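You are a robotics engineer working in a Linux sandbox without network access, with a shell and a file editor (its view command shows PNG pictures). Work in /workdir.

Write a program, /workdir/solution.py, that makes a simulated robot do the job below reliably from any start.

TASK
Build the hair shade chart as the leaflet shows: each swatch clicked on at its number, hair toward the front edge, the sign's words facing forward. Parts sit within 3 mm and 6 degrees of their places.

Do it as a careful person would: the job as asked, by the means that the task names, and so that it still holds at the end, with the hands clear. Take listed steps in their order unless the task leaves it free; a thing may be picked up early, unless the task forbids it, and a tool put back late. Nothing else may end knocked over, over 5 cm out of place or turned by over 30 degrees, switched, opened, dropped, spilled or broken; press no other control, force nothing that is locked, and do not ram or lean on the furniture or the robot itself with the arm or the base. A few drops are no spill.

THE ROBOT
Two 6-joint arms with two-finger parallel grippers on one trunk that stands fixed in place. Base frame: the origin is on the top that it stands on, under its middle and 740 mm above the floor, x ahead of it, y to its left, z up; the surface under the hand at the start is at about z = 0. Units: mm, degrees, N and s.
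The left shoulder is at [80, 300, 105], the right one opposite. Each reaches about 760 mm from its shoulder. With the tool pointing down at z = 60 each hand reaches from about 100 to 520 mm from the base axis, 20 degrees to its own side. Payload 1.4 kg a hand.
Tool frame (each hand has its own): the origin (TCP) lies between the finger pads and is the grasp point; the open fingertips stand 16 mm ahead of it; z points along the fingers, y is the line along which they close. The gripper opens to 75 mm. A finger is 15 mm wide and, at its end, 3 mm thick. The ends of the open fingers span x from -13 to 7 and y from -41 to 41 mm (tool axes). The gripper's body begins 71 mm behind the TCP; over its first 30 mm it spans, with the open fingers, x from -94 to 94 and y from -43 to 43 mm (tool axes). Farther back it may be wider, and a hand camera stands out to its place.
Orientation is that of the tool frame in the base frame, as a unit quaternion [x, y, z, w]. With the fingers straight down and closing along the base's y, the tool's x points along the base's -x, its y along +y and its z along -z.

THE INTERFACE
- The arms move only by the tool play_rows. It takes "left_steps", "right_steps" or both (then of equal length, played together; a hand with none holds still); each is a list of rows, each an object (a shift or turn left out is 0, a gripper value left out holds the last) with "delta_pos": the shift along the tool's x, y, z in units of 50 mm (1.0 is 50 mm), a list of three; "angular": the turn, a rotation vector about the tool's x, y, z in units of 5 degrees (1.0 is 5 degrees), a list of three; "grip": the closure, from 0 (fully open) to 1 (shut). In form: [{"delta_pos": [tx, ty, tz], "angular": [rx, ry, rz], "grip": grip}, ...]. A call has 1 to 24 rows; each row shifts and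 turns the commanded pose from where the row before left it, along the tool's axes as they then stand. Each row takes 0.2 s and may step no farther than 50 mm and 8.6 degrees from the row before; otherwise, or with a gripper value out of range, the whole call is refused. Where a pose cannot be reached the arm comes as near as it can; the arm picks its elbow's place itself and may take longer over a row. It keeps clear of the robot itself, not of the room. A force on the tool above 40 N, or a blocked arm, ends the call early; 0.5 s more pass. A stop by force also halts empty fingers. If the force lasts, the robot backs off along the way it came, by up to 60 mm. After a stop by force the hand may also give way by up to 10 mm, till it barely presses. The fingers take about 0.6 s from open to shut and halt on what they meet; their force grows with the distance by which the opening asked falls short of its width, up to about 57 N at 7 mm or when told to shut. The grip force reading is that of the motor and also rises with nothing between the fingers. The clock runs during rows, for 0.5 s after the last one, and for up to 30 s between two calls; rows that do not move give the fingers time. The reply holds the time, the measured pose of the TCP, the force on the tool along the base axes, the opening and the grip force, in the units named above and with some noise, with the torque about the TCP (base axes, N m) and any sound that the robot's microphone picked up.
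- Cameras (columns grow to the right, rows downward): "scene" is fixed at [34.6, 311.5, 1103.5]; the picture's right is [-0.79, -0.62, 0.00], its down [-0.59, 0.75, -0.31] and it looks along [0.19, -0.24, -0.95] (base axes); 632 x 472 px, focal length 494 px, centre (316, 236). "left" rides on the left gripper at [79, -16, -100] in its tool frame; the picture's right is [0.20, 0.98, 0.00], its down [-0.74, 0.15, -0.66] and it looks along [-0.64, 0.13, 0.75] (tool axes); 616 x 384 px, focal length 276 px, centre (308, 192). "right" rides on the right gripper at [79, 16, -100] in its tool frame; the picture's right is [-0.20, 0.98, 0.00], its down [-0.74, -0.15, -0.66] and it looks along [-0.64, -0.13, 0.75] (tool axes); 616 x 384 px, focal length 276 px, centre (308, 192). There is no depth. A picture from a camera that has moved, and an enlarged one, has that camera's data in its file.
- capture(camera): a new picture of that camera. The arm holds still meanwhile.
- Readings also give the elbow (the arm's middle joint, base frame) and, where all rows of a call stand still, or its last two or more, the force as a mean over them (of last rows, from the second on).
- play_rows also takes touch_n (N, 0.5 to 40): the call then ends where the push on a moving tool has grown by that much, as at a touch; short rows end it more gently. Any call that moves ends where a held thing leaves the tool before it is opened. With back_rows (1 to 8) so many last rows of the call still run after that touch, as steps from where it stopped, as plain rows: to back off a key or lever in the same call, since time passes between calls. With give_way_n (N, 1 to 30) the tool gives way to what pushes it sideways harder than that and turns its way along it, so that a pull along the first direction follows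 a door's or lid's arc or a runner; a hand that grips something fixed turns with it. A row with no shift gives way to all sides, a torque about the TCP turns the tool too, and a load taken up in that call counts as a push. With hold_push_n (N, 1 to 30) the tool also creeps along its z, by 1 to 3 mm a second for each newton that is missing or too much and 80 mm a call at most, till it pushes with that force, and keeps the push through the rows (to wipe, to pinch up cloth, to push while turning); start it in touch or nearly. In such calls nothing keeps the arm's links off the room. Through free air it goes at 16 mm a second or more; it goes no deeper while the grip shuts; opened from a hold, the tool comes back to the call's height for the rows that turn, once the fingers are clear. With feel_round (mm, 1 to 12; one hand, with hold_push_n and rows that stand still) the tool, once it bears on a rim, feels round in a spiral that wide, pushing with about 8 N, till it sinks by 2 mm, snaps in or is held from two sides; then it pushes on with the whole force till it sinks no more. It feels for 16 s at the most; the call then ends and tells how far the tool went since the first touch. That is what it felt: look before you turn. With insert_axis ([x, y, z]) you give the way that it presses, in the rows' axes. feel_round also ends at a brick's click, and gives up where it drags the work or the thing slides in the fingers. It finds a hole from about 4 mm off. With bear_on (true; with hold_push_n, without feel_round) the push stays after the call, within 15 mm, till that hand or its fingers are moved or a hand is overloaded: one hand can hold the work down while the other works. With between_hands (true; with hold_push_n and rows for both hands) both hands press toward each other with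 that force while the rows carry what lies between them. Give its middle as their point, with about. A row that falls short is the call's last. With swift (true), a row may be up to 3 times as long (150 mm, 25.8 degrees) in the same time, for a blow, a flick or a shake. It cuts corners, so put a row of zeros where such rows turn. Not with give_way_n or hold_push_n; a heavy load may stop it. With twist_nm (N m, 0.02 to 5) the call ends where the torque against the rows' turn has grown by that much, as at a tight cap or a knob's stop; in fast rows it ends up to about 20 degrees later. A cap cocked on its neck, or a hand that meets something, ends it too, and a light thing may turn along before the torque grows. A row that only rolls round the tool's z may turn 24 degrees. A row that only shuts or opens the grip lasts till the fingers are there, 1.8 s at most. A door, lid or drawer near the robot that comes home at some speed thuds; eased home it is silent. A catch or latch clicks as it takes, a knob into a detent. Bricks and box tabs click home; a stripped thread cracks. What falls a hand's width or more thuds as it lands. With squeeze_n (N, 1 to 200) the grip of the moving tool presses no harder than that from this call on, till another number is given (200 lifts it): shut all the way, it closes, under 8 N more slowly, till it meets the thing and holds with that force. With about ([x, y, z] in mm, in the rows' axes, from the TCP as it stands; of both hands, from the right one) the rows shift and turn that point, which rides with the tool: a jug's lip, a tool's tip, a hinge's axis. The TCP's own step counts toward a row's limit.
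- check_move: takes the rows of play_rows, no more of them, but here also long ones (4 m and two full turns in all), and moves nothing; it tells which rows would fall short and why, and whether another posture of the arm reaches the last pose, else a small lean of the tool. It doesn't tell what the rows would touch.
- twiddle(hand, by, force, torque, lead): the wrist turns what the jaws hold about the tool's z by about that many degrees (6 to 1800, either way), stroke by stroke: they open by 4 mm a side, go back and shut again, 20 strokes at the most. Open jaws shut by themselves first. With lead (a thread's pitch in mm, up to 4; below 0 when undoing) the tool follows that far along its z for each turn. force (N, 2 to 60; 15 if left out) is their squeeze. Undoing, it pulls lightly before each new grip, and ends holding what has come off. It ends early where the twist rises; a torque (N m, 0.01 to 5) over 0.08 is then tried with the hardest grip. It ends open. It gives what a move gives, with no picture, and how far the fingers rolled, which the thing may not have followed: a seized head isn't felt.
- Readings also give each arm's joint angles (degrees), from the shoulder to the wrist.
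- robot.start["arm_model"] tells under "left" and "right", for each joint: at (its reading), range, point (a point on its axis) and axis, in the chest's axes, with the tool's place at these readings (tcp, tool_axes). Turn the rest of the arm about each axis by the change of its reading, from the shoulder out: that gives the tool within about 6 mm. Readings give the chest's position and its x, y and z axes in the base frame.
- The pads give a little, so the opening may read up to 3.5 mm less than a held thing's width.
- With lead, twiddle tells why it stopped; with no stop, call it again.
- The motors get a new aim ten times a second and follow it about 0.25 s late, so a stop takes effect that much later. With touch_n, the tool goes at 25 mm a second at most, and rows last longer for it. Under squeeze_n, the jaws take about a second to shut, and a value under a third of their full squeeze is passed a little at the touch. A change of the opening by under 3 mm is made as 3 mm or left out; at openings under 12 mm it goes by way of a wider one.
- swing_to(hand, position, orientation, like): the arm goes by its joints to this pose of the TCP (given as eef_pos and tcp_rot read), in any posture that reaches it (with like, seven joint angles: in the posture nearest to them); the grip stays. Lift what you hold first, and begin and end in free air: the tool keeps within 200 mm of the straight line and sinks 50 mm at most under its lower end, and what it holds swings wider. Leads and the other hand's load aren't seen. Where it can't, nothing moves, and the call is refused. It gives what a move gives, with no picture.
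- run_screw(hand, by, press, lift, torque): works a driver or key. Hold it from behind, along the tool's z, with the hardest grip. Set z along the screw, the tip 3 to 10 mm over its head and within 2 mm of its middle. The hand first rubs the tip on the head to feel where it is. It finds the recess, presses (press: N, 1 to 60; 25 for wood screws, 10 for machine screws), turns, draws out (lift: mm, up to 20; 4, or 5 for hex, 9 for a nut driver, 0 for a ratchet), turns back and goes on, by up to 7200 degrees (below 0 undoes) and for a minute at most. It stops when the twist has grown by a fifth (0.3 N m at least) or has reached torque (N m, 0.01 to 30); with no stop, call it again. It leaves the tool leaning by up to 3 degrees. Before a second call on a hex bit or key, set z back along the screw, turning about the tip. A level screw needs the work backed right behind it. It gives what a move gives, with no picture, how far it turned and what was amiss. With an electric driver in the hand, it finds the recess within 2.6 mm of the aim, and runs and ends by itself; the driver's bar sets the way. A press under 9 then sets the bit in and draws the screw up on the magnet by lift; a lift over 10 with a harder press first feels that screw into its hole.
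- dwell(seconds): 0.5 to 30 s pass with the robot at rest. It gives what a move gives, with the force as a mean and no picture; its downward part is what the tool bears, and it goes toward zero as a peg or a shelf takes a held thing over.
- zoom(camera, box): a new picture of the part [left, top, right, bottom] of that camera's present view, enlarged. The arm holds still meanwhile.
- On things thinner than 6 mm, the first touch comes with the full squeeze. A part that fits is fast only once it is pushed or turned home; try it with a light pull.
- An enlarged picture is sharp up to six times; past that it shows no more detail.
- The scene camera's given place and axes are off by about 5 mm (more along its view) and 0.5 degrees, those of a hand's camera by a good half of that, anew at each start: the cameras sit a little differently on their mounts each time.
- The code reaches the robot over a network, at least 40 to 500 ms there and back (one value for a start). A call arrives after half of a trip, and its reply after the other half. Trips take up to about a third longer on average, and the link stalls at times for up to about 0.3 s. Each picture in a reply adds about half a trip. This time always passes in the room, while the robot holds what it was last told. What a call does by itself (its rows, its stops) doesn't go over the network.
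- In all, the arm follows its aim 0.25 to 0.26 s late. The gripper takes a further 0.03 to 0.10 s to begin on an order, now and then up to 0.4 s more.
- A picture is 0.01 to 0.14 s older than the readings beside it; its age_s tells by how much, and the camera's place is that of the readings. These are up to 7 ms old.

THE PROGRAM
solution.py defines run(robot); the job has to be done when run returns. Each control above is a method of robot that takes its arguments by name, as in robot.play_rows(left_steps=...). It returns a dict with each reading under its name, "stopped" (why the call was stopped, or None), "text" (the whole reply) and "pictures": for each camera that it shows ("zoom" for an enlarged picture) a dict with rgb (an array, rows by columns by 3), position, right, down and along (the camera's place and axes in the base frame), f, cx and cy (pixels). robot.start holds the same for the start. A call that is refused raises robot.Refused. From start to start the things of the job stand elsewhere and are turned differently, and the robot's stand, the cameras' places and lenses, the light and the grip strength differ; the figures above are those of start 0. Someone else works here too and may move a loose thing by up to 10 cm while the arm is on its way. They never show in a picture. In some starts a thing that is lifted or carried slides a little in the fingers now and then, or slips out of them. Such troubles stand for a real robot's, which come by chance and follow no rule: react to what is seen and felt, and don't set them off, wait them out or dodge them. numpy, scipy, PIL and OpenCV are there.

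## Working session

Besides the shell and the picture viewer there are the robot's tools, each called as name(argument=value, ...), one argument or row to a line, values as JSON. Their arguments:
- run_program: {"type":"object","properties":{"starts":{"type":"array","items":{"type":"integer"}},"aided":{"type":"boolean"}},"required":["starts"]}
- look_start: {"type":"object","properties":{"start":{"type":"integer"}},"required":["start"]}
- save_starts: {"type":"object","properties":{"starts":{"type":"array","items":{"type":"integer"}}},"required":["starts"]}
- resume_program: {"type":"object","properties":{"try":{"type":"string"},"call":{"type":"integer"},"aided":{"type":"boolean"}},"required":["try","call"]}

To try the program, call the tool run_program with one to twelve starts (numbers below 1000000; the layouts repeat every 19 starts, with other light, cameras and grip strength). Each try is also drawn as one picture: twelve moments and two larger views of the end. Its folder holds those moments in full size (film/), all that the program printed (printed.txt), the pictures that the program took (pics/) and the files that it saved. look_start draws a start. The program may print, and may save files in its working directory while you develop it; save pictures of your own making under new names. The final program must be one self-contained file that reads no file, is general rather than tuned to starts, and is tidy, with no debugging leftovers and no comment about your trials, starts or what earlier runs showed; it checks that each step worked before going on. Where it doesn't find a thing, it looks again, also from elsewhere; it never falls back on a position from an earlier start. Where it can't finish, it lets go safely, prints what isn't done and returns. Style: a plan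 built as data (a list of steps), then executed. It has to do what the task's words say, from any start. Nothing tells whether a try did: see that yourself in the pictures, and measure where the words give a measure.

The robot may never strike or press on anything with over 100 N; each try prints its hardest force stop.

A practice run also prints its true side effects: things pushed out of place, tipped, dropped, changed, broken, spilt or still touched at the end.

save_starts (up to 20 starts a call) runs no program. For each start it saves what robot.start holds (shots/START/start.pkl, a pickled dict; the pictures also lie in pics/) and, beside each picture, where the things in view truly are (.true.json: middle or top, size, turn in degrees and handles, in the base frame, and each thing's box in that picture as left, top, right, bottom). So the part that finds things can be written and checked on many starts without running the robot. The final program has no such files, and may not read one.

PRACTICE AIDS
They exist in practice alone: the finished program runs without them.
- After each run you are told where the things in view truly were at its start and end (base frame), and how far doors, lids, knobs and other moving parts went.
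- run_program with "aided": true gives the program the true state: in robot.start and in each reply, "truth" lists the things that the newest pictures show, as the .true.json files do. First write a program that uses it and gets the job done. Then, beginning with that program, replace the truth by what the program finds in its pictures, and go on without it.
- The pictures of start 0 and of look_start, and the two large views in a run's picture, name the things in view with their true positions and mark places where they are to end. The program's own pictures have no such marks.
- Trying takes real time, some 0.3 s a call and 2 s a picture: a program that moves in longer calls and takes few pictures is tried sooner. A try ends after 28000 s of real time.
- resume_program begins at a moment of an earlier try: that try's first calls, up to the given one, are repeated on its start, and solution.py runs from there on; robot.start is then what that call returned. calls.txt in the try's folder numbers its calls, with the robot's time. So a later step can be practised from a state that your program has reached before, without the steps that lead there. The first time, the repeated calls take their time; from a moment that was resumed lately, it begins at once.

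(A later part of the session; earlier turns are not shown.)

```bash
cd /workdir && cat src/d_parts.py src/e_find.py
```

```text
# ---------------------------------------------------------------- the things of the job


def ink(text):
    """Unpacks the darkness (0 to 3) of a print, row by row."""
    return np.frombuffer(zlib.decompress(base64.b64decode(text)), np.uint8).astype(float)


NUMBER_INK = ink(
    "eNrNWO2S4yAMQ+b93/kC/pIN+XE7t712ZrdJXMBYlmwyxo8+APja7yAyJZ7L+sCu55T40SQDcsQz4JnJLaMaxtWwroohHRlvI/A2Ajqf+/hsam9t"
    "ecX7mNvLbeAN6vUOxTbhJXDjsx9CioCyHZ5ArZDM3BPBsbEF4+EIgqNg//ZNjt7fdgdGmQ1rGloDPtX2b7pb+8eia2x45tSNVXfZS91gBSGA+jgi"
    "LygRODu9EppJWRlR0J1LMuoJQ9m5ZzsRLHmwL5AZMAtT2u3FgFytGjKr9JmQi56Oz3V6tW4idfY+wikgviDfw6i/hdZzOBGFg4kURsW2BE5DtAZQ"
    "6tvfya9tmM3gI+QwrGVtZmWw4bP9MSc1yZLn4HB/edw7oxCMoupjeYXgCsD6n4ZxUKuP0AFuoDVsPYyQPoNZFIKcOw2kolHmiGo0FUZKnxu8FK2p"
    "e40q0if4GqguhEYjPVOo6vycmexc7rhklNInxAJOhqCHqCFrUfKGqpeHHb1HcdlGUlCsm0AYBgGFusHkX+faf2RdLZZ5syVjynmjGhM6HzJUy5JV"
    "BLkVsqgOC5A55exeUEoGG6aQeFEFaoUsa5b4CG9Q0l3zyh+Gi55Jlxp1TelPat9FB0ujJ1uYIojc4oaSyZHtg/pmEAZlRAHnQolCHLNciK5skfFi"
    "MOmjIsXShzJtlb4K1KebCYaGLlCEGnzu4SAio1yLiQRdACom4A6baGCPIr7ElfWspEM5oBGeRQxuz03j0DrDEIpQCU5Yko/ZKIVsj1vR+H3pE0ka"
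    "gQ9LsUWkdMGZMzX4xRBfVsFLx9GQtkAldUY3iFwMNpXXGYzea6OvoVkSvaiUbkmx0hNHrGZrY5QUbYrzOzgBtEh9/5BuobU+mk7KGeG21uVLGUXl"
    "R7hKJFR8LGotYXv9cfZ2lWntwFSGtDXOQ5z5PAW9f1R1pREi49DgqkDZo57B/gdQnfLaZI1OjZnU+0xUUhTwzG0Gc5Px47JU8TPmZP9SWkN600Cd"
    "yLBXDaeBT7e0OPBisBxUpdbjVklea86p3wHyBIGfU+oP+4sNdg==").reshape(12, -1)
SIGN_INK = ink(
    "eNq1UwGOwzAIw+b/f74Yk1u6rGt3uqFKSRNsDIGIUwMRl8bV6RUC4PAZdoI5Dc4Dgi8CM3EgHuGvibmKxE6s6zpcuHiDeOAY76Toeifm55XYpCCQ"
    "iof+C/2vYrB4Yu6CBQpXEJkMPIseJVbu9bH0Z8KMVSZ6ndfhDAVi1RZGYFet4FWz9h2K/TozmB6XpuqMCjQWvXz5pNx2YnRz0I4lONpdx1rD9F3Q"
    "kbw9K7K/Ay9gASLObHWuhBKkEVRSmY9+qINynluh1yID/bxOhTYrFrGHZzmtgcou7dHwJNlxvAKPURG+m6L6ASsm4GznDQ79etWpedf1I8OdMfmL"
    "8YvEX6nEPqE3EBsD8A8yfjvqB21vA0w=")

# The leaflet's chart, back row first: the strip's place, its rail's colour and, from the left, each shade's
# number, dot colour and hair colour. Colours are shares of white.
CHART = {
    "natural": (64, (.60, .47, .43), [
        ("1.0", (.24, .23, .24), (.10, .09, .09)), ("4.0", (.39, .30, .27), (.19, .13, .10)),
        ("7.0", (.88, .73, .51), (.61, .46, .30)), ("10.0", (1.0, .98, .92), (.82, .77, .66))]),
    "warm": (-20, (1.0, .66, .43), [
        ("5.6", (.76, .29, .28), (.37, .08, .07)), ("6.4", (.98, .52, .32), (.70, .30, .16)),
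        ("8.3", (1.0, .85, .41), (.70, .49, .19)), ("9.5", (1.0, .78, .85), (.80, .48, .56))]),
    "fashion": (-104, (.58, .43, .80), [
        ("V2", (.48, .31, .79), (.21, .10, .38)), ("B1", (.30, .40, .91), (.16, .24, .58)),
        ("T3", (.31, .78, .80), (.11, .44, .45)), ("S1", (.82, .84, .88), (.42, .43, .46))]),
}
COLUMNS = (78, 26, -26, -78)
WHITE, INK, GOLD, GREEN, WOOD = (.95, .95, .95), "ink", "gold", (.34, .45, .37), (.80, .70, .52)
SLATE, SOOT, PURPLE = (.40, .40, .41), (.30, .27, .27), (.22, .14, .38)
UP, BELOW, FRONT = (0, 0, 1), (0, 0, -1), (-1, 0, 0)
BASE_TOP, PLATE, PEG_X, SOCKET_X, SOCKET_Y, SLOT_FOOT = 16, 4.2, 13, 127.8, 100, 16
PINS = [(row[0] - 4, y) for row in CHART.values() for y in (-109, 109)]


def facing(points, normal):
    return np.c_[points, np.tile(normal, (len(points), 1))]


def coat(box, inset=2.5, step=9):
    """Points with their normals on all faces of a box."""
    box, faces = np.reshape(box, (3, 2)), []
    spans = [np.linspace(lo + inset, hi - inset, max(2, round((hi - lo) / step))) for lo, hi in box]
    for a, side in itertools.product(range(3), range(2)):
        faces.append(facing(grid(*spans[:a], [box[a, side]], *spans[a + 1:]), (2 * side - 1) * np.eye(3)[a]))
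    return np.vstack(faces)


class Entry:
    """One stage of fitting a part: it is aimed at the first pose on the base, coming from some way in front of it,
    and is then led through the others.

    The probes are points of the part. They are aimed within some millimetres in x and y, and the part has gone in
    if they end less than `under` above their final height. If not, the stage is tried again with the next nudge.
    """

    RING = np.array([(0, 0), (0, 0), (-1, 0), (0, 1), (0, -1), (1, 0), (-1.4, 1.4), (-1.4, -1.4), (1.4, 1.4), (1.4, -1.4)])
    LINE = np.outer([0, 0, 1, -1, 0.5, -0.5, 2, -2, 1.5, -1.5, 3, -3, 4, -4], (1, 0))

    def __init__(self, poses, probes, within, under, nudges, in_front=0):
        self.poses, self.probes, self.within, self.under = np.array(poses), probes, within, under
        self.nudges, self.in_front = nudges, in_front


class Thing:
    """Something on the table, with its pose T once it has been found.

    paint: (colour, points with normals). stances: the ways it can lie, of which the first `usual` are likely.
    proof: the score of a sighting that leaves no doubt. evidence: how far its last sighting went beyond that.
    mirages: where it seemed to be but was not. blunders: the moves with it that went wrong.
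    rests: the ways it may be set down. pinches: (point, closing axis, width). seat: its place on the base.
    """

    stances = rests = [np.eye(3)]
    pinches, seat, clicks = (), None, False
    swivel, usual, proof, grip_step, rest_fee = 180, 1, 1.1, 7.5, 1

    def __init__(self, name):
        self.name, self.blunders, self.mirages = name, [], []
        self.clicked = self.stuck = False
        self.lose()

    def lose(self):
        self.T, self.evidence, self.clues, self.seated = None, -0.3, [], False

    def marks(self, view, T):
        """How well the fine detail agrees with a pose: above 0 for, below 0 against."""
        return 0.0

    def twins(self):
        """The motions that leave its outer form as it is."""
        return [np.eye(4)]

    def seen_at(self, sighting):
        """Takes a new pose, turned the way that the fine detail in the last few views speaks for."""
        T, self.evidence = sighting.T, sighting.evidence
        clues = [(sighting.view, T)] + self.clues[:3]
        twin = max(self.twins(), key=lambda twin: sum(0.6 ** age * self.marks(v, P @ twin) for age, (v, P) in enumerate(clues)))
        self.T, self.clues = T @ twin, [(v, P @ twin) for v, P in clues]


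class Base(Thing):
    swivel = 40
    shape = Shape([block(0, 0, 296, 260, 0, 14), block(0, 0, 292, 256, 14, BASE_TOP)]
                  + [wall for s in (-1, 1) for wall in frame_of(SOCKET_X, s * SOCKET_Y, 26.6, 26.6, 3.9, BASE_TOP, 28)],
                  [(x, y, z, r) for x, y in PINS for z, r in ((29, 2.6), (27.3, 4), (BASE_TOP, 4))],
                  [block(x, y, 6, 6, BASE_TOP, 28.8) for x, y in PINS], bevel=0.2)
    paint = [(SLATE, facing(grid(np.linspace(-141, 141, 8), np.linspace(-123, 123, 8), [BASE_TOP]), UP))]


class Tray(Thing):
    swivel, proof = 40, 0.95
    shape = Shape([block(0, 0, 320, 270, 0, 6)], lines=[(grid([-154, 154], [-129, 129], [6])[[0, 1, 3, 2, 0]], UP)])
    paint = [(colour, facing(np.r_[grid([-x, x], np.linspace(-y, y, 7), [6]), grid(np.linspace(-x, x, 9), [-y, y], [6])], UP))
             for colour, x, y in ((GREEN, 148, 123), (WOOD, 157, 132))]


class Leaflet(Thing):
    """Its frame lies in the leaning sheet, at the middle of the lower edge."""

    swivel, stances, proof = 20, [Ry(-60)], 0.85
    shape = Shape([(0, 302.4, -210, 210, -1, 0)], soft=[(0, 300, -205, 205, -6, -1)], bevel=0.1,
                  lines=[(grid([x], [-201, 201], [0]), UP) for x in (7.7, 95.3, 183, 270.6)])
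    paint = [(SOOT, facing(grid([25, 45, 65], [10, 40, -110, -140], [0]), UP)),
             (SLATE, facing(grid([125, 215], [151, 50, -50, -151], [0]), UP)),
             (WHITE, facing(grid([15, 50, 85, 110, 140, 195, 230], [-192, 92, 110, 192], [0]), UP))]


class Strip(Thing):
    shape = Shape([block(0, 0, 80, 240, 0, PLATE), (24.2, 40, -120, 120, PLATE, 20)]
                  + [block(PEG_X, y, 10, 10, PLATE, 11.2) for y in COLUMNS],
                  [(-4, y, PLATE, 4.5) for y in (-109, 109)] + [(-19, y, PLATE + 0.1, 9) for y in COLUMNS], bevel=0.75)
    pinches = [((32.1, y, 12.5), 0, 15.8) for y in (0, -52, 52)]
    middle = np.array([14, 0, 6])

    def __init__(self, row):
        super().__init__(row + " strip")
        x, rail, shades = CHART[row]
        self.seat = shift(x, 0, BASE_TOP)
        self.entries = [Entry([shift(z=z) @ self.seat for z in (16.5, -5)], grid([-4], [-109, 109], [0]), 1, 5, 1.6 * Entry.RING)]
        self.paint = ([(rail, facing(grid([29, 36], [-113, -52, 0, 52, 113], [20]), UP)),
                       (WHITE, facing(grid([-34, -10], [-97, -52, 0, 52, 97], [PLATE]), UP))]
                      + [(dot, facing(grid([-23, -15], [y - 4, y + 4], [PLATE]), UP)) for y, (_, dot, _) in zip(COLUMNS, shades)])


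class Swatch(Thing):
    clicks, proof = True, 1.5
    stances = [np.eye(3), Rx(90), Rx(-90), Rx(180), Ry(90)]
    rests = [np.eye(3), Ry(90)]
    shape = Shape([block(0, 0, 19, 22, 0, 17)], soft=[(-40, -16, -11, 11, 0, 11), (-16, -9, -8, 8, 0, 11), (-48, -40, -7, 7, 0, 5)],
                  lines=[(grid([-5.2, 5.2], [-5.2, 5.2], [0])[[0, 1, 3, 2, 0]], BELOW)],
                  tube=[(-50, 4.9, 2.6, 3), (-46, 7, 3.7, 3.3), (-40, 9.4, 4.5, 3.9), (-34, 11.1, 5, 4.8), (-28, 11.6, 5.4, 5.5),
                        (-20, 10.8, 5.6, 5.9), (-15, 9.3, 5.1, 6.3), (-10, 6.9, 4.4, 6.8)], step=1.5, bevel=0.7)
    pinches = [((x, 0, 9.5), 1, 22) for x in (-1, -4)] + [((0, 0, 8.5), 2, 17), ((-28, 0, 6.5), 1, 22)]
    middle = np.array([-12, 0, 8])

    def __init__(self, row, column):
        x, _, shades = CHART[row]
        number, _, hair = shades[column]
        super().__init__("swatch " + number)
        self.seat = shift(x + PEG_X, COLUMNS[column], BASE_TOP + PLATE)
        self.entries = [Entry([shift(z=z) @ self.seat for z in (10.5, -7)], np.zeros((1, 3)), 0.8, 2.5, 1.4 * Entry.RING, 4)]
        self.number = NUMBER_INK[4 * list(CHART).index(row) + column]
        self.paint = [(hair, coat((-44, -15, -7, 7, 2, 9))), (INK, facing(grid([0], [-3, 0, 3], [17]), UP)),
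                      (WHITE, coat(self.shape.boxes[0], 2))]

    def marks(self, view, T):
        label, underside = grid(np.linspace(6, -6, 17), np.linspace(9, -9, 25), [17]), grid(*[np.linspace(-7.5, 7.5, 5)] * 2, [0])
        return view.reads(T, label, UP, self.number) + 0.6 * view.reads(T, underside, BELOW, 1.0 * (np.abs(underside).max(1) < 5))


class Post(Thing):
    """Its slot opens toward its own -y. It goes in leaning: one corner dips into the socket and is drawn to its walls."""

    stances, usual, proof = [np.eye(3), Ry(90)], 2, 1.5
    rests = [np.eye(3)] + [Ry(90) @ Rz(turn) for turn in (0, 90, 180, 270)]
    shape = Shape([block(0, 0, 18, 18, 0, 70)], step=1.5, bevel=0.7)
    paint = [(GOLD, coat(shape.boxes[0]))]
    pinches = [((0, 0, z), axis, 18) for z in (54, 40, 16) for axis in (0, 1)]
    middle = np.array([0, 0, 35])

    def __init__(self, name, side):
        super().__init__(name)
        socket, facing_in = shift(SOCKET_X, side * SOCKET_Y, BASE_TOP), pose(Rz(90 - 90 * side))
        self.seat = socket @ facing_in
        way = [socket @ shift(-out, side * out, z) @ turned_about((-9, 9 * side, 0), Ry(-lean) @ Rx(-side * lean)) @ facing_in
               for out, z, lean in ((-3, 15, 6), (-3, 8, 6), (5, 6, 6), (5, 3, 5), (3, 1, 1), (0, -5, 0))]
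        self.entries = [Entry(way, np.zeros((1, 3)), 1.3, 4, 1.6 * Entry.RING)]

    def twins(self):
        return [turned_about(self.middle, Rx(flip) @ Rz(turn)) for flip in (0, 180) for turn in (0, 90, 180, 270)]

    def marks(self, view, T):
        side = view.contrast(T, grid([0], [-9], np.linspace(22, 64, 8)), (0, -1, 0), (5.8, 0, 0))
        foot = view.contrast(T, grid([0], [-9], [4, 7, 10]), (0, -1, 0), (5.8, 0, 0))
        end = view.contrast(T, grid([-1, 1], [-7, -5], [70]), UP, (5.8, 0, 0))
        return 0.5 * side + 0.5 * end - 0.5 * max(foot, 0)


class Sign(Thing):
    """It goes in one corner at a time, the right one first."""

    grip_step, rest_fee = 3.75, 5
    seat = shift(SOCKET_X, 0, BASE_TOP + SLOT_FOOT)
    stances = [np.eye(3), Ry(90), Ry(-90)]
    shape = Shape([block(0, 0, 4, 192, 0, 62)], lines=[([(-2, -95, 9), (-2, 95, 9)], FRONT)], bevel=0.3)
    paint = [(PURPLE, facing(grid([-2], [-90, -50, -25, 0, 25, 50, 90], [5]), FRONT)),
             (INK, facing(grid([-2], np.linspace(-75, 75, 11), [33]), FRONT)),
             (WHITE, np.vstack([facing(grid([2 * s], np.linspace(-90, 90, 7), [18, 57]), (s, 0, 0)) for s in (-1, 1)]))]
    pinches = [((0, y, 52), 0, 4) for y in sorted(range(-70, 71, 10), key=abs)]
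    middle = np.array([0, 0, 31])

    def __init__(self, name):
        super().__init__(name)
        right, left = corners = grid([0], [-96, 96], [0])
        way = [self.seat @ shift(0, y, z) @ turned_about(right, Rx(roll))
               for y, z, roll in ((2, 57.5, 5), (2, 45, 5), (-2, 44, 4), (-2, 41, 1), (0, 30, 0), (0, -4, 0))]
        self.entries = [Entry(way[:2], [right], (0.5, 1.2), 50, 0.9 * Entry.LINE),
                        Entry(way[2:4], [left], (0.5, 1.2), 50, 0.9 * Entry.LINE),
                        Entry(way[4:], corners, 2, 4, 1.5 * Entry.RING)]

    def marks(self, view, T):
        return view.reads(T, grid([-2], np.linspace(52, 18, 18), np.linspace(88, -88, 89))[:, [0, 2, 1]], FRONT, SIGN_INK)


# ---------------------------------------------------------------- finding things

TABLE = np.array([[70, -600], [660, 680]])


class Relief:
    """The height of the table and of some (shape, pose) pairs on it, in cells of a millimetre."""

    ORIGIN, SIZE = np.array([-100, -700]), np.array([900, 1450])

    def __init__(self, parts):
        heights = np.zeros(self.SIZE, np.float32)
        for shape, T in parts:
            for box in shape.boxes:
                corners = app(T, grid(*box))
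                cells = corners[:, :2] - self.ORIGIN
                lo = np.clip(cells.min(0), 0, self.SIZE - 1).astype(int)
                hi = np.clip(cells.max(0) + 2, lo + 1, self.SIZE).astype(int)
                mask = np.zeros(hi - lo, np.uint8)
                cv2.fillConvexPoly(mask, cv2.convexHull(np.rint(cells - lo)[:, ::-1].astype(np.int32)), 1)
                x, y = np.ogrid[lo[0]:hi[0], lo[1]:hi[1]]
                top = np.full(mask.shape, corners[:, 2].max())
                for n in (T[:3, :3] * np.sign(T[2, :3])).T[np.abs(T[2, :3]) > 0.3]:
                    top = np.minimum(top, ((corners @ n).max() - n[:2] @ self.ORIGIN - n[0] * x - n[1] * y) / n[2])
                heights[x, y] = np.maximum(heights[x, y], top * mask)
        self.maps = {0: (10 * heights).astype(np.int16)}

    def under(self, P, margin=0):
        """The greatest height within a margin of each point."""
        if margin not in self.maps:
            self.maps[margin] = cv2.dilate(self.maps[0], cv2.getStructuringElement(cv2.MORPH_ELLIPSE, (2 * margin + 1,) * 2))
        ij = np.clip(P[..., :2] - self.ORIGIN + 0.5, 0, self.SIZE - 1).astype(int)
        return self.maps[margin][ij[..., 0], ij[..., 1]] / 10

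    def clearance(self, P, margin):
        return (P[..., 2] - self.under(P, margin)).min(-1)


def rested(thing, T, floor, eye):
    """The poses in which a level thing, seen from an eye, may be at rest on what lies under it: level, or tipped over an edge."""
    centre = app(T, thing.middle)
    P = app(T, grid(*np.linspace(thing.shape.lo + 1e-3, thing.shape.hi - 1e-3, 9).T))
    P = P[P[:, 2] < P[:, 2].min() + 0.1]
    ground = floor.under(centre[:2] + 0.92 * (P[:, :2] - centre[:2]))
    planes = [(z, 0, 0) for z in (ground.max(), *floor.under(centre[:2] + grid([-5, 5], [-5, 5])))]
    if np.ptp(ground) > 1:
        planes.append(linprog([1, 0, 0], -np.c_[np.ones(len(P)), P[:, :2] - centre[:2]], -ground,
                              bounds=[(None, None)] + [(-0.4, 0.4)] * 2).x)
    foot, ray = np.r_[centre[:2], P[0, 2]], (eye - centre) / (eye - centre)[2]
    return [shift(*(z - foot[2]) * ray) @ turned_about(foot, rotv([dy, -dx, 0])) @ T
            for z, dx, dy in np.unique(np.round(planes, 3), axis=0)]


def is_borne(thing, T, floor):
    """Whether a thing neither sinks into what lies under it nor hangs in the air."""
    P = app(T, np.vstack([coat(box, 0, 5)[:, :3] for box in thing.shape.boxes]))
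    inward = 2 * unit((P.mean(0) - P) * (1, 1, 0))
    return floor.clearance(P + inward, 0) > -3 and floor.clearance(P, 1) < 3


def paint_scores(view, thing, R, p):
    """How well the colours of a picture agree with each of many poses."""
    scale = view.f / norm(p.mean(0) - view.T[:3, 3])
    toward = (unit(view.T[:3, 3] - p)[:, None] @ R)[:, 0]
    total = 0
    for colour, points in thing.paint:
        uv = view.project(points[:, :3] @ R.transpose(0, 2, 1) + p[:, None])
        like = np.where(view.shows(uv, 0), view.colours(uv, view.likeness(colour, scale)) / 255, 0.25)
        weight = np.maximum(toward @ points[:, 3:].T, 0) * np.maximum(R[:, 2] @ points[:, 3:].T, 0.35)
        total += np.sqrt(((like * weight).sum(1) + 0.004) / (weight.sum(1) + 0.01))
    return (total / len(thing.paint)) ** 2


def edge_scores(view, shape, R, p, slack):
    """How near to edges of the picture a shape's own come in each of many poses. The slack is in millimetres."""
    P, D, N1, N2, _ = np.split(np.random.default_rng(0).permutation(shape.edges)[:70], [3, 6, 9, 12], axis=1)
    uv, ahead = (view.project(Q @ R.transpose(0, 2, 1) + p[:, None]) for Q in (P, P + D))
    toward = (unit(view.T[:3, 3] - p)[:, None] @ R)[:, 0]
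    width = 1.5 + slack * view.f / norm(view.T[:3, 3] - p)[:, None]
    near = np.maximum(0, 1 - view.edge_gaps(uv, (ahead - uv)[..., ::-1] * [-1, 1]) / width)
    weight = np.maximum(toward @ N1.T, toward @ N2.T) > 0
    return (np.where(view.shows(uv), near, 0.15) * weight).sum(1) / (weight.sum(1) + 1)


def guesses(view, thing, area, stance, floor, keep):
    """Level poses within an area at which the picture has a thing's colours and edges, the best first."""
    rng = np.random.default_rng(0)
    lift, centre = -(thing.shape.corners @ stance[2]).min(), thing.shape.boxes[0].mean(1)
    reach = norm(thing.shape.hi - thing.shape.lo) / 2
    stride = 2 + 0.08 * reach

    def poses(X):
        R = Rotation.from_rotvec(np.outer(X[:, 2], UP), degrees=True).as_matrix() @ stance
        return R, np.c_[X[:, :2] - (R @ centre)[:, :2], lift + floor.under(X)]

    def best_apart(X, scores, count):
        kept = []
        for _ in range(count):
            kept.append(X[scores.argmax()])
            dx, dy, turn = (X - kept[-1]).T
            away = np.hypot(dx, dy)
            scores = scores - 0.015 * (away < reach) - 3 * ((away < 1.5 * stride) & (np.cos(np.radians(turn)) > 0.94))
        return np.array(kept)

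    def proposals(colour, points, count):
        chance = (view.colours(spots, view.likeness(colour, scale)) / 255) ** 4 * view.shows(spots) + 1e-15
        uv = spots[rng.choice(len(spots), count, p=chance / chance.sum())]
        X = np.c_[view.onto(uv, 15)[:, :2], rng.uniform(-1, 1, count) * thing.swivel]
        R, p = poses(X)
        point = (R @ points[rng.integers(len(points), size=count), :3, None])[:, :, 0] + p
        X[:, :2] = np.clip(X[:, :2] + (view.onto(uv, point[:, 2:]) - point)[:, :2], *area)
        return X

    spots = view.project(np.c_[rng.uniform(*area, (100000, 2)), np.full(100000, 15)])
    scale = view.f / norm(np.r_[area.mean(0), 0] - view.T[:3, 3])
    X = np.vstack([proposals(colour, points, 8000 // len(thing.paint[:2])) for colour, points in thing.paint[:2]])
    scores = paint_scores(view, thing, *poses(X))
    for spread, parents in ((1, 16), (0.6, 12), (0.4, 6), (0.25, 3), (0.12, 2)):
        X = best_apart(X, scores, parents * keep)
        noise = rng.normal(size=(len(X), 40, 3)) * (stride, stride, np.degrees(stride / reach))
        X = np.vstack([X, (X[:, None] + spread * noise).reshape(-1, 3)])
        R, p = poses(X)
        scores = paint_scores(view, thing, R, p) + edge_scores(view, thing.shape, R, p, 0.6 * spread * stride)
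    return [pose(R, p) for R, p in zip(*poses(best_apart(X, scores, keep)))]


class Sighting:
    """A thing's pose as fitted to a view, with the evidence of colours, edges and fine detail."""

    def __init__(self, view, thing, T, sigma, blockers=(), axes=None, tries=300):
        border = 3 * max(sigma[:3]) * view.f / norm(T[:3, 3] - view.T[:3, 3]) + 15
        self.view = view.around(app(T, thing.shape.corners), border)
        frame = pose(None, app(T, thing.shape.boxes[0].mean(1))) if axes is None else axes
        self.fit = fit([self.view], [(thing.shape, T)], frame, sigma, blockers, tries, 3)
        self.T, self.edges = self.fit.move @ T, self.fit.score
        self.paint, self.marks = self.looks_like(thing)
        self.score = self.paint + self.edges + 0.5 * self.marks
        self.evidence = self.score - thing.proof - 0.15 * sum(gap(T, self.T)[0] < 25 for T in thing.mirages)

    def looks_like(self, thing):
        return (paint_scores(self.view, thing, self.T[None, :3, :3], self.T[None, :3, 3])[0],
                max(thing.marks(self.view, self.T @ twin) for twin in thing.twins()))


def search(view, thing, area, floor, blockers=(), keep=6):
    """The likeliest sighting of a thing within an area."""
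    found, loose = [], 1.5 + 0.012 * norm(thing.shape.hi - thing.shape.lo)

    def consider(T, sigma, tries=300, doubt=0.0):
        seen = Sighting(view, thing, T, sigma, blockers, tries=tries)
        seen.evidence -= doubt + (0.15 if thing.pinches and not is_borne(thing, seen.T, floor) else 0)
        found.append(seen)
        found.sort(key=lambda seen: -seen.evidence)

    for tried, stance in enumerate(thing.stances, 1):
        for guess in guesses(view, thing, area, stance, floor, keep):
            for T in rested(thing, guess, floor, view.T[:3, 3]) if thing.pinches else [guess]:
                consider(T, (loose, loose, 0, 0, 0, 18 / loose))
            if found[0].evidence > 0.35:
                break
        if tried >= thing.usual and found[0].evidence > 0.25:
            return found[0]
    for T in [seen.T for seen in found[:3]] + [thing.T] if thing.pinches else ():
        if T is not None:
            consider(T, (3, 3, 2, *[24 / loose] * 3), 2000, 0.1)
    return found[0]
```

```bash
cd /workdir && cat src/f_arm.py src/g_plan.py
```

```text
# ---------------------------------------------------------------- the arms

PINCH = np.array([-1, 0, 11])
# A finger's sections from its tip on: z, x from, x to, thickness.
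FINGER = np.array([(16, -3, 5, 3), (13, -9, 7.4, 3), (6, -14, 7.4, 3.4), (-4.5, -21, 7, 4), (-11, -26, 7.5, 6.3), (-18, -30, 8, 8.5),
                   (-25, -35, 8.5, 11), (-32, -40, 9, 13), (-42, -47, 10, 16), (-53, -54, 13, 21), (-65, -62, 16, 26)])
BODY = np.vstack([grid(np.linspace(-94, 94, 10), np.linspace(-45, 45, 6), [-71]), grid([-94, -50, 0], [-58, 58], [-71, -100]),
                  grid([60, 85, 108], [-40, -20, 0, 20, 40], [-78, -120]), grid([-85, -5], [-40, 0, 40], [-170, -260])])
REST = np.array([-35, 0, 95, 65, 90, 0.0])
HIDEOUTS = [np.r_[turn, bends] for turn in (-135, -112, -90, -68) for bends in ((35, 45, 80, 90, 0.0), REST[1:])]
STIFFNESS = np.radians([80, 80, 80, 10, 10, 10]) * 1000
SLACK, LAG = np.array([0.3, 0.35, 0.35, 0.5, 0.5, 0.5]), np.array([0.12, 0.33, 0.33, 0.28, 0.25, 0.2])


def finger_points(width):
    return np.vstack([grid(np.linspace(x0, x1, 4), [s * width / 2, s * (width / 2 + thick)], [z])
                      for s in (-1, 1) for z, x0, x1, thick in FINGER])


def finger_shape(width):
    outline = ([(10.3, 17.1, -45), (7, 4, -4.5), (7.4, 3, 12)], [(5.1, 0, 16), (-2.9, 0, 16)], [(-8.9, 0, 13), (-40, 0, -32)])
    return Shape([], soft=[(0, 1, 0, 1, -301, -300)], step=1.5,
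                 lines=[([(x, s * (width / 2 + y), z) for x, y, z in line], (1, 0, 0)) for s in (-1, 1) for line in outline])


class Chain:
    """Kinematics of an arm with six joints: turn, three bends, a sideways bend and roll."""

    def __init__(self, model, chest):
        q, self.limits, P = (np.delete(np.array(model[key], float), 2, 0) for key in ("at", "range", "point"))
        P += chest
        self.side, self.foot = np.sign(model["axis"][0][2]), np.r_[P[0, :2], 0]
        r, _, z = ((P - self.foot) @ Rz(self.side * q[0])).T
        plane = z + 1j * r
        self.shoulder, self.upper, self.fore = plane[1], abs(plane[2] - plane[1]), abs(plane[3] - plane[2])
        self.kink = np.degrees(np.angle(plane[3] - plane[2])) - q[1] - q[2]
        self.wrist = ((plane[4] - plane[3]) / np.exp(1j * np.radians(q[1:4].sum()))).real
        self.tip = np.zeros(3)
        self.tip = app(inv(self.fk(q)), np.add(model["tcp"], chest))

    def joints(self, q):
        """Shoulder, elbow and the two wrist points."""
        slope = np.radians(np.cumsum(q[..., 1:4], -1) + (0, self.kink, 0))
        links = np.exp(1j * slope) * (self.upper, self.fore, self.wrist)
        plane = self.shoulder + np.cumsum(np.concatenate([0 * links[..., :1], links], -1), -1)
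        turn = np.radians(self.side * q[..., :1])
        return self.foot + np.stack([plane.imag * np.cos(turn), plane.imag * np.sin(turn), plane.real], -1)

    def fk(self, q):
        arm = np.stack([self.side * q[..., 0], q[..., 1:4].sum(-1), self.side * (q[..., 4] - 90)], -1)
        roll = Rotation.from_rotvec(self.side * q[..., 5:] * UP, degrees=True)
        T = np.tile(np.eye(4), q.shape[:-1] + (1, 1))
        T[..., :3, :3] = (Rotation.from_euler("ZYX", arm, degrees=True) * roll).as_matrix()
        T[..., :3, 3] = self.joints(q)[..., 3, :] + T[..., :3, :3] @ self.tip
        return T

    def ik(self, T):
        """Joint angles for poses. Out of reach, the elbow comes out straight."""
        R = T[..., :3, :3]
        x, y, z = np.moveaxis(T[..., :3, 3] - R @ self.tip - self.foot, -1, 0)
        turn = np.arctan2(y, x)
        c, s = np.cos(turn)[..., None], np.sin(turn)[..., None]
        out, across = c * R[..., 0, :] + s * R[..., 1, :], c * R[..., 1, :] - s * R[..., 0, :]
        pitch = np.arctan2(out[..., 2], R[..., 2, 2]) % (2 * np.pi)
        span = z + 1j * np.hypot(x, y) - self.wrist * np.exp(1j * pitch) - self.shoulder
        bend = np.arccos(np.clip((abs(span) ** 2 - self.upper ** 2 - self.fore ** 2) / (2 * self.upper * self.fore), -1, 1))
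        lift, elbow = np.angle(span / (self.upper + self.fore * np.exp(1j * bend))), bend - np.radians(self.kink)
        return np.degrees(np.stack([self.side * turn, lift, elbow, pitch - lift - elbow,
                                    np.pi / 2 - self.side * np.arcsin(np.clip(across[..., 2], -1, 1)),
                                    self.side * np.arctan2(across[..., 0], across[..., 1])], -1))

    def room(self, q):
        """Degrees left to the nearest joint limit; a nearly straight elbow counts as one."""
        return np.minimum(np.minimum(q - self.limits[:, 0], self.limits[:, 1] - q).min(-1), (q[..., 2] + self.kink - 10) / 3)

    def jacobian(self, q):
        """The tool's twist, in its own axes, for a degree of each joint."""
        return np.array([to_twist(T) for T in inv(self.fk(q)) @ self.fk(q + 0.01 * np.eye(6))]).T / 0.01


class Correction:
    """Where the tool truly is for given joint readings, learnt from pictures by a Kalman filter.

    The state holds the stand's offset, each joint's offset and sag, and a smooth remainder at the tool.
    """

    WAVES = 40

    def __init__(self, chain):
        rng = np.random.default_rng(0)
        self.chain, self.phases = chain, rng.uniform(0, 2 * np.pi, self.WAVES)
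        self.waves = rng.normal(size=(self.WAVES, 6)) / (25, 30, 50, 40, 40, 70)
        sigma = np.r_[10, 10, 2, 0.3, 0.3, 0.6, np.tile([1.8, 0.4, 0.4, 0.4, 0.4], 6), 1, 1, 1, 0.3, 0.3, 0.3,
                      np.tile([1.5, 1.5, 1, 0.3, 0.3, 0.3], self.WAVES) * np.sqrt(2 / self.WAVES)]
        self.x, self.P = np.zeros(len(sigma)), np.diag(sigma ** 2)

    def terms(self, q):
        loads = np.r_[1, np.sin(np.radians(np.r_[np.cumsum(q[1:4]), q[4] - 90]))]
        return loads, np.r_[1, np.cos(self.waves @ q + self.phases)]

    def errors(self, q):
        loads, waves = self.terms(q)
        return from_twist(self.x[:6]), self.x[6:36].reshape(6, 5) @ loads, from_twist(waves @ self.x[36:].reshape(-1, 6))

    def tool(self, q):
        stand, offsets, rest = self.errors(q)
        return stand @ self.chain.fk(q + offsets) @ rest

    def readings(self, T, near):
        """The joint readings that go with true poses, taking the errors as they are near some readings."""
        stand, offsets, rest = self.errors(near)
        return self.chain.ik(inv(stand) @ T @ inv(rest)) - offsets

    def slopes(self, q):
        T, (loads, waves) = self.tool(q), self.terms(q)
        stand = np.array([to_twist(inv(T) @ from_twist(d) @ T) for d in 0.01 * np.eye(6)]).T / 0.01
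        return np.c_[stand, np.kron(self.chain.jacobian(q + self.errors(q)[1]), loads), np.kron(waves, np.eye(6))]

    def doubt(self, q):
        H = self.slopes(q)
        return H @ self.P @ H.T

    def learn(self, q, T, cov):
        before, noise = self.x, 4 * cov + np.diag([0.4, 0.4, 0.4, 0.12, 0.12, 0.12]) ** 2
        for _ in range(2):
            H = self.slopes(q)
            gain = self.P @ H.T @ inv(H @ self.P @ H.T + noise)
            self.x = before + gain @ (to_twist(inv(self.tool(q)) @ T) + H @ (self.x - before))
        self.P = self.P - gain @ H @ self.P


class Setback(Exception):
    """A move did not do what it should."""


class Link:
    """The robot, with its latest readings, how often it was stopped and whether a click was last heard to hold."""

    def __init__(self, robot):
        self.robot, self.state, self.stops, self.clicked = robot, robot.start, 0, False

    def call(self, name, **arguments):
        try:
            reply = getattr(self.robot, name)(**arguments)
        except self.robot.Refused as refusal:
            raise Setback(f"{name} was refused: {refusal}") from refusal
        called(name, arguments, reply)  #D
        if "left_eef_pos" in reply:
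            self.state = reply
        self.stops += bool(reply.get("stopped"))
        snapped, popped = (str(reply.get("heard")).rfind(sound) for sound in ("snap", "pop"))
        if snapped != popped:
            self.clicked = snapped > popped
        return reply

    def view(self, camera, zoom=1):
        """A camera's view, put together from enlarged pictures wherever it shows the table."""
        whole = self.call("capture", camera=camera)["pictures"][camera]
        view = View(whole)
        if zoom == 1:
            return view
        tile, uv = view.size / zoom, np.clip(view.project(grid(*np.linspace(*TABLE, 20).T, [0, 80])), 1, view.size - 1)
        cells = np.unique((uv - uv.min(0)) // (tile - 3), axis=0)
        boxes = [np.r_[start, start + tile].tolist() for start in np.minimum(uv.min(0) + cells * (tile - 3), view.size - tile)]
        return View(stitch(whole, [self.call("zoom", camera=camera, box=box)["pictures"]["zoom"] for box in boxes], zoom))


class Arm:
    """One arm. Joint angles are always as read; poses of the tool are always true ones."""

    def __init__(self, link, hand):
        self.link, self.hand = link, hand
        self.chain = Chain(link.state["arm_model"][hand], link.state["chest position"])
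        self.correction, self.fix = Correction(self.chain), np.eye(4)
        self.aim, self.droop, self.anchored = self.q, np.zeros(6), None
        self.held = self.hold = self.first_hold = self.taken_at = None
        view = View(link.state["pictures"][hand])
        view.T = inv(self.read_pose) @ view.T
        fingers = fit([view], [(finger_shape(self.width), np.eye(4))], shift(*view.T[:3, 3]), (2.5, 2.5, 2.5, 0.15, 0.15, 0.15))
        self.mount = inv(fingers.move) @ view.T if fingers.score > 0.5 else view.T

    def reading(self, name):
        return np.array(self.link.state[f"{self.hand}_{name}"], float)

    @property
    def read_pose(self):
        return pose(Rotation.from_quat(self.reading("tcp_rot")).as_matrix(), self.reading("eef_pos"))

    @property
    def q(self):
        return self.chain.ik(self.read_pose)

    @property
    def width(self):
        return float(self.reading("gripper_width"))

    @property
    def tool(self):
        return self.correction.tool(self.q) @ self.fix

    def angles(self, T):
        q = self.q
        for _ in range(3):
            q = self.correction.readings(T @ inv(self.fix), q)
        return q

    def push(self, force, at):
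        """How far the joints' aims must lead for a force at a point."""
        T = self.tool
        wrench = np.r_[force @ T[:3, :3], np.degrees(1) ** -1 * np.cross(at - T[:3, 3], force) @ T[:3, :3]]
        return np.degrees(self.chain.jacobian(self.q).T @ wrench) / STIFFNESS

    def anchor(self):
        """Rows are steps from the commanded pose, which a stop shifts. This sets it to a known one again."""
        if self.anchored != self.link.stops:
            q = self.q
            self.link.call("swing_to", hand=self.hand, position=list(self.reading("eef_pos")),
                           orientation=list(self.reading("tcp_rot")), like=list(self.reading("joint angles")))
            self.aim, self.droop, self.anchored = q, np.zeros(6), self.link.stops

    def play(self, path, width=None):
        """Plays one row for each set of joint angles."""
        limits = self.chain.limits + (0.5, -0.5)
        limits[2, 0] = 5 - self.chain.kink
        aims = [self.aim]
        for q in np.clip(np.array(path) + self.droop, *limits.T):
            distance, angle = gap(self.chain.fk(aims[-1]), self.chain.fk(q))
            aims += list(np.linspace(aims[-1], q, int(max(distance / 48, angle / 8.3)) + 2)[1:])
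        poses = self.chain.fk(np.array(aims))
        rows = [{"delta_pos": list(x[:3] / 50), "angular": list(x[3:] / 5)} for x in map(to_twist, inv(poses[:-1]) @ poses[1:])]
        if width is not None:
            rows[0]["grip"] = float(np.clip(1 - width / 75, 0, 1))
        for first in range(0, len(rows), 24):
            stopped = self.link.call("play_rows", **{self.hand + "_steps": rows[first:first + 24]})["stopped"]
            if stopped:
                self.aim = self.q
                raise Setback(stopped)
        self.aim = aims[-1]

    def paced(self, corners, speed):
        """Rows through some sets of joint angles, at a share of the top speed, with a soft start and end."""
        corners = [self.aim - self.droop] + list(corners)
        fine = np.vstack([np.linspace(a, b, 20) for a, b in zip(corners, corners[1:])])
        poses = self.chain.fk(fine)
        steps = inv(poses[:-1]) @ poses[1:]
        turns = np.degrees(Rotation.from_matrix(steps[:, :3, :3]).magnitude())
        effort = np.r_[0, np.cumsum(np.maximum(norm(steps[:, :3, 3]) / 47, turns / 8.1) + 1e-6)] / speed
        count = np.arange(int(effort[-1] + 2.7))
        marks = np.cumsum(np.minimum(1, 0.37 * (1 + np.minimum(count, count[::-1]))))
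        return np.array([np.interp(marks / marks[-1] * effort[-1], effort, joint) for joint in fine.T]).T

    def shaken(self, q):
        """Rows that sway round some joint angles less and less, which leaves no joint stuck by friction."""
        return q + np.outer([1, -0.8, 0.62, -0.48, 0.36, -0.26, 0.17, -0.09, 0], 1.7 * SLACK * (1, 1, -1, 1, 1, 1))

    def straight(self, poses, speed):
        """Rows along straight lines through some poses, each joint's aim leading by what its friction takes."""
        poses = [self.correction.tool(self.aim - self.droop) @ self.fix, *poses]
        path = self.paced([self.angles(between(A, B, s)) for A, B in zip(poses, poses[1:]) for s in (1 / 3, 2 / 3, 1)], speed)
        trends = itertools.accumulate(np.diff([self.q, *path], axis=0), lambda trend, step: np.clip(trend + step / 0.4, -1, 1),
                                      initial=np.zeros(6))
        return path + LAG * np.array(list(trends))[1:]

    def glide(self, T, speed=0.25, width=None):
        self.play(self.straight([T], speed), width)

    def settle(self, *poses, width=None):
        """Brings the tool to a pose nearby, by way of others, as closely as its friction allows."""
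        q = self.angles(poses[-1])
        if self.chain.room(q) < 0:
            raise Setback("it is out of reach")
        path = self.straight(poses, 0.22)[:-1] if gap(self.tool, poses[-1])[0] > 5 else []
        self.play([*path, *self.shaken(q)], width)
        note("   settle", to_twist(inv(poses[-1]) @ self.tool), q - self.q, self.droop)  #D
        distance, miss = gap(self.tool, poses[-1])[0], q - self.q
        if distance > 9:
            self.anchored = None
            raise Setback("the hand is held up")
        if distance < 4.5:
            self.droop = np.clip(self.droop + 0.8 * miss - 0.45 * np.clip(miss, -0.25, 0.25), -0.9, 0.9)

    def grip(self, width):
        self.play([self.aim - self.droop] * 2, width)

    def mask(self, view, q):
        """Masks the arm, at some joint angles, in another camera's view."""
        joints = np.vstack([self.chain.foot, self.chain.joints(q)])
        for a, b in zip(joints, joints[1:]):
            view.cover(np.vstack([end + grid(*[[-38, 38]] * 3) @ Rz(self.chain.side * q[0]).T for end in (a, b)]))
        view.cover(app(self.correction.tool(q), np.vstack([BODY, finger_points(self.width)])))

    def view(self, zoom=1):
        """A picture of the hand's camera with the gripper masked."""
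        view, T = self.link.view(self.hand, zoom), self.tool
        view.T = T @ self.mount
        for finger in np.split(finger_points(self.width), 2):
            view.cover(app(T, finger[finger[:, 2] > -5]), 3 * zoom)
            view.cover(app(T, finger[finger[:, 2] < -4]), 4 * zoom)
        view.cover(app(T, grid([-94, 5], [-60, 60], [-66, -80])), 5 * zoom)
        return view


# ---------------------------------------------------------------- what is where, and how to move it

ROBOT = Shape([], soft=[block(0, 0, 116, 116, 0, 70), block(0, 0, 80, 80, 0, 1000)]
              + [block(60, y, *size) for y in (-300, 300) for size in ((96, 50, 0, 150), (76, 76, 0, 150), (50, 96, 0, 150), (80, 210, 0, 20))])
HOLDER = Shape([], soft=[block(0, y, 30, 16, 0, 14) for y in (-70, 70)])
HOVER = 30


class World:
    def __init__(self, parts):
        self.base, self.leaflet, self.trays = Base("base"), Leaflet("leaflet"), [Tray("left tray"), Tray("right tray")]
        self.parts, self.things = parts, [self.base, *self.trays, self.leaflet, *parts]
        self.fixtures = [(ROBOT, np.eye(4))]

    def shapes(self, things=None, without=None):
        return [(t.shape, t.T) for t in (self.things if things is None else things) if t.T is not None and t is not without]

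    def loose(self):
        return [part for part in self.parts if not part.seated]

    def doubtful(self):
        return [part for part in self.loose() if part.evidence < 0]

    def chart(self):
        return [self.base] + [part for part in self.parts if part.seated]

    def floor(self):
        return Relief(self.shapes(self.trays + self.chart()))

    def relief(self, without=None):
        return Relief(self.shapes(without=without) + self.fixtures)

    def seat(self, thing):
        return self.base.T @ thing.seat

    def in_place(self, thing):
        return thing.T is not None and (np.abs(to_twist(inv(self.seat(thing)) @ thing.T)) < (5.5, 5.5, 4, 7, 7, 7)).all()

    def way_in(self, thing):
        """The poses that a part passes on its way to its seat, from where it first hovers."""
        poses = self.base.T @ np.concatenate([entry.poses for entry in thing.entries])
        return [shift(-1 - thing.entries[0].in_front, 0, 10) @ poses[0], *poses]


class Grips:
    """Ways to hold a thing: the tool's poses in its frame, the widths between the fingers and what each costs."""

    def __init__(self, poses, widths, costs):
        self.poses, self.widths, self.costs = np.array(poses), np.array(widths), np.array(costs)

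    @classmethod
    def of(cls, thing):
        rows = []
        for (point, axis, width), sign, angle in itertools.product(thing.pinches, (1, -1), np.arange(0, 360, thing.grip_step)):
            y = sign * np.eye(3)[axis]
            z = rotv(y * np.radians(angle)) @ np.eye(3)[axis - 1]
            R = np.c_[np.cross(y, z), y, z]
            rows.append((pose(R, point - R @ PINCH), width, norm(np.subtract(point, thing.pinches[0][0])) / 150))
        return cls(*zip(*rows))

    def rate(self, arm, T, others, relief):
        """What it costs an arm to hold the thing at a pose, and to reach some others, in each way; infinite where it can't."""
        cost = np.full(len(self.poses), np.inf)
        tools = T @ self.poses
        ok = np.flatnonzero((tools[:, 2, 2] < -0.3) & (np.abs(tools[:, 2, 1]) < 0.6))
        near = np.clip(arm.chain.ik(pose(Ry(-15) @ DOWN, T[:3, 3])), *arm.chain.limits.T)
        q = arm.correction.readings(np.array([T, *others])[:, None] @ self.poses[ok], near)
        room = arm.chain.room(q).min(0)
        ok, q, room = ok[room > 2], q[0, room > 2], room[room > 2]
        if not len(ok):
            return cost
        tools = tools[ok]
        fingers = finger_points(2) + np.multiply.outer(self.widths[ok] / 2, np.sign(finger_points(2)) * (0, 1, 0))
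        fingers[:, 1::2, 1] += 3.5 * np.sign(fingers[:, 1::2, 1])
        fingers, body = app(tools, fingers), app(tools, BODY)
        tight, close, wide = (relief.clearance(fingers, margin) for margin in (1, 4, 10))
        brushing = sum(relief.clearance(fingers[:, finger_points(2)[:, 2] < -15], margin) < 3 for margin in (4, 10))
        above = relief.clearance(body, 10)
        lever = norm((arm.chain.joints(q)[:, 2] - app(tools, PINCH[None])[:, 0])[:, :2])
        value = (self.costs[ok] + 0.08 * np.maximum(0, 8 - room) + (lever / 190) ** 2 + 0.02 * np.maximum(0, q[:, 0] - 70)
                 + 0.25 * (close < 0) + 0.1 * (wide < 0) + 1.5 * brushing + 0.02 * np.maximum(0, 20 - above))
        cost[ok] = np.where((tight > 0) & (above > 7), value, np.inf)
        return cost


class Move:
    """Taking a thing with one arm and grip, and setting it down at a pose."""

    def __init__(self, cost, arm, grip, width, target, final):
        self.cost, self.arm, self.grip, self.width, self.target, self.final = cost, arm, grip, width, target, final


def headroom(thing, T, tool):
    """How far a tool at a thing must rise for its fingers to pass over it."""
    return max(HOVER, app(T, thing.shape.corners)[:, 2].max() - app(tool, PINCH)[2] + 16)


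def resting_places(thing, rests, relief):
    """Free, level poses at which a thing can be set down to be taken anew, with their costs."""
    spots = grid(np.arange(110, 520, 12), np.arange(-520, 620, 12))
    level = relief.under(spots)
    anchors = np.r_[grid([130, 330], [-440, -170, 330, 480]), [(140, -40), (140, 70), (230, -140), (330, -300), thing.T[:2, 3]]]
    places = []
    for stance, yaw in itertools.product(rests, range(0, 360, 20)):
        T = pose(Rz(yaw) @ stance)
        T[:3, 3] = -np.r_[app(T, thing.middle)[:2], app(T, thing.shape.corners)[:, 2].min()]
        size = thing.shape.hi - thing.shape.lo
        foot = app(T, grid(*(np.linspace(lo, lo + s, int(s / 16) + 2) for lo, s in zip(thing.shape.lo, size))))
        foot = spots[:, None] + foot[foot[:, 2] < 0.1, :2]
        free = ((relief.under(foot) == level[:, None]) & (relief.under(foot, 10) == level[:, None])).all(1) & (level < 8)
        roomy = (relief.under(foot, 18) == level[:, None]).all(1)
        if free.any():
            for k in np.unique((norm(spots - anchors[:, None]) + 1e6 * ~free + 40 * ~roomy).argmin(1)):
                places.append((shift(*spots[k], level[k]) @ T, 0.1 * ~roomy[k] + norm(spots[k] - thing.T[:2, 3]) / 3000))
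    return places


def next_move(world, arms, thing):
    """The first move of the cheapest way to a thing's seat, by way of resting places if need be."""
    relief, grips, seat = world.relief(thing), Grips.of(thing), world.seat(thing)

    def rate(T, others=None):
        return np.concatenate([grips.rate(arm, T, others or [shift(z=HOVER) @ T], relief) for arm in arms])

    def move(costs, targets):
        row, column = np.unravel_index(costs.argmin(), costs.shape)
        hand, k = divmod(column, len(grips.poses))
        return Move(costs.min(), arms[hand], grips.poses[k], grips.widths[k], targets[row], row == 0)

    taking, seating = rate(thing.T), rate(seat, world.way_in(thing))
    for blunder in thing.blunders:
        alike = (grips.poses[:, :3, :3] * blunder.grip[:3, :3]).sum((1, 2)) > 2.95
        taking += np.concatenate([(arm is blunder.arm) * (0.2 + 0.5 * alike) for arm in arms])
    best = move((taking + seating)[None], [seat])
    for rests in thing.rests[:1], thing.rests:
        if not best.cost > taking.min() + thing.rest_fee + (0.2 if len(rests) == 1 else 1.8):
            break
        places = resting_places(thing, rests, relief)
        fees = np.array([thing.rest_fee + fee for _, fee in places]).reshape(-1, 1)
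        there = np.array([rate(T) for T, _ in places]).reshape(len(places), len(seating))
        from_grip = seating
        for _ in range(4):
            from_place = fees + (there + from_grip).min(1, keepdims=True)
            from_grip = np.minimum(from_grip, (there + from_place).min(0, initial=np.inf))
        best = move(taking + np.vstack([seating, there + from_place]), [seat] + [T for T, _ in places])
    return best if np.isfinite(best.cost) else None


def route(arm, goal, relief, width):
    """Joint angles to pass through, so that the hand and its load stay above everything on the way."""
    points = np.vstack([finger_points(arm.width), finger_points(width), BODY])
    if arm.held:
        points = np.vstack([points] + [app(arm.hold, coat(box, 0, 14)[:, :3]) for box in arm.held.shape.boxes])
    ends, options = np.array([arm.aim - arm.droop, goal]), []
    stand, offsets, rest = arm.correction.errors(goal)
    for tuck, rise in [*itertools.product([0], (0, 2.5, 5, 8, 12, 17)), *itertools.product((0.4, 1), (5, 15, 25))]:
        corners = ends + tuck * (REST - ends) * (0, 1, 1, 1, 1, 0) - rise * np.eye(6)[1]
        free = relief.clearance(app(stand @ arm.chain.fk(np.linspace(*corners, 40) + offsets) @ rest, points), 10)
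        options.append((min((free - 13 * np.minimum(1, 0.3 + 3 * np.sin(np.linspace(0, np.pi, 40)))).min(), 0) - 0.3 * len(options), corners))
    return [*max(options, key=lambda option: option[0])[1], goal]
```

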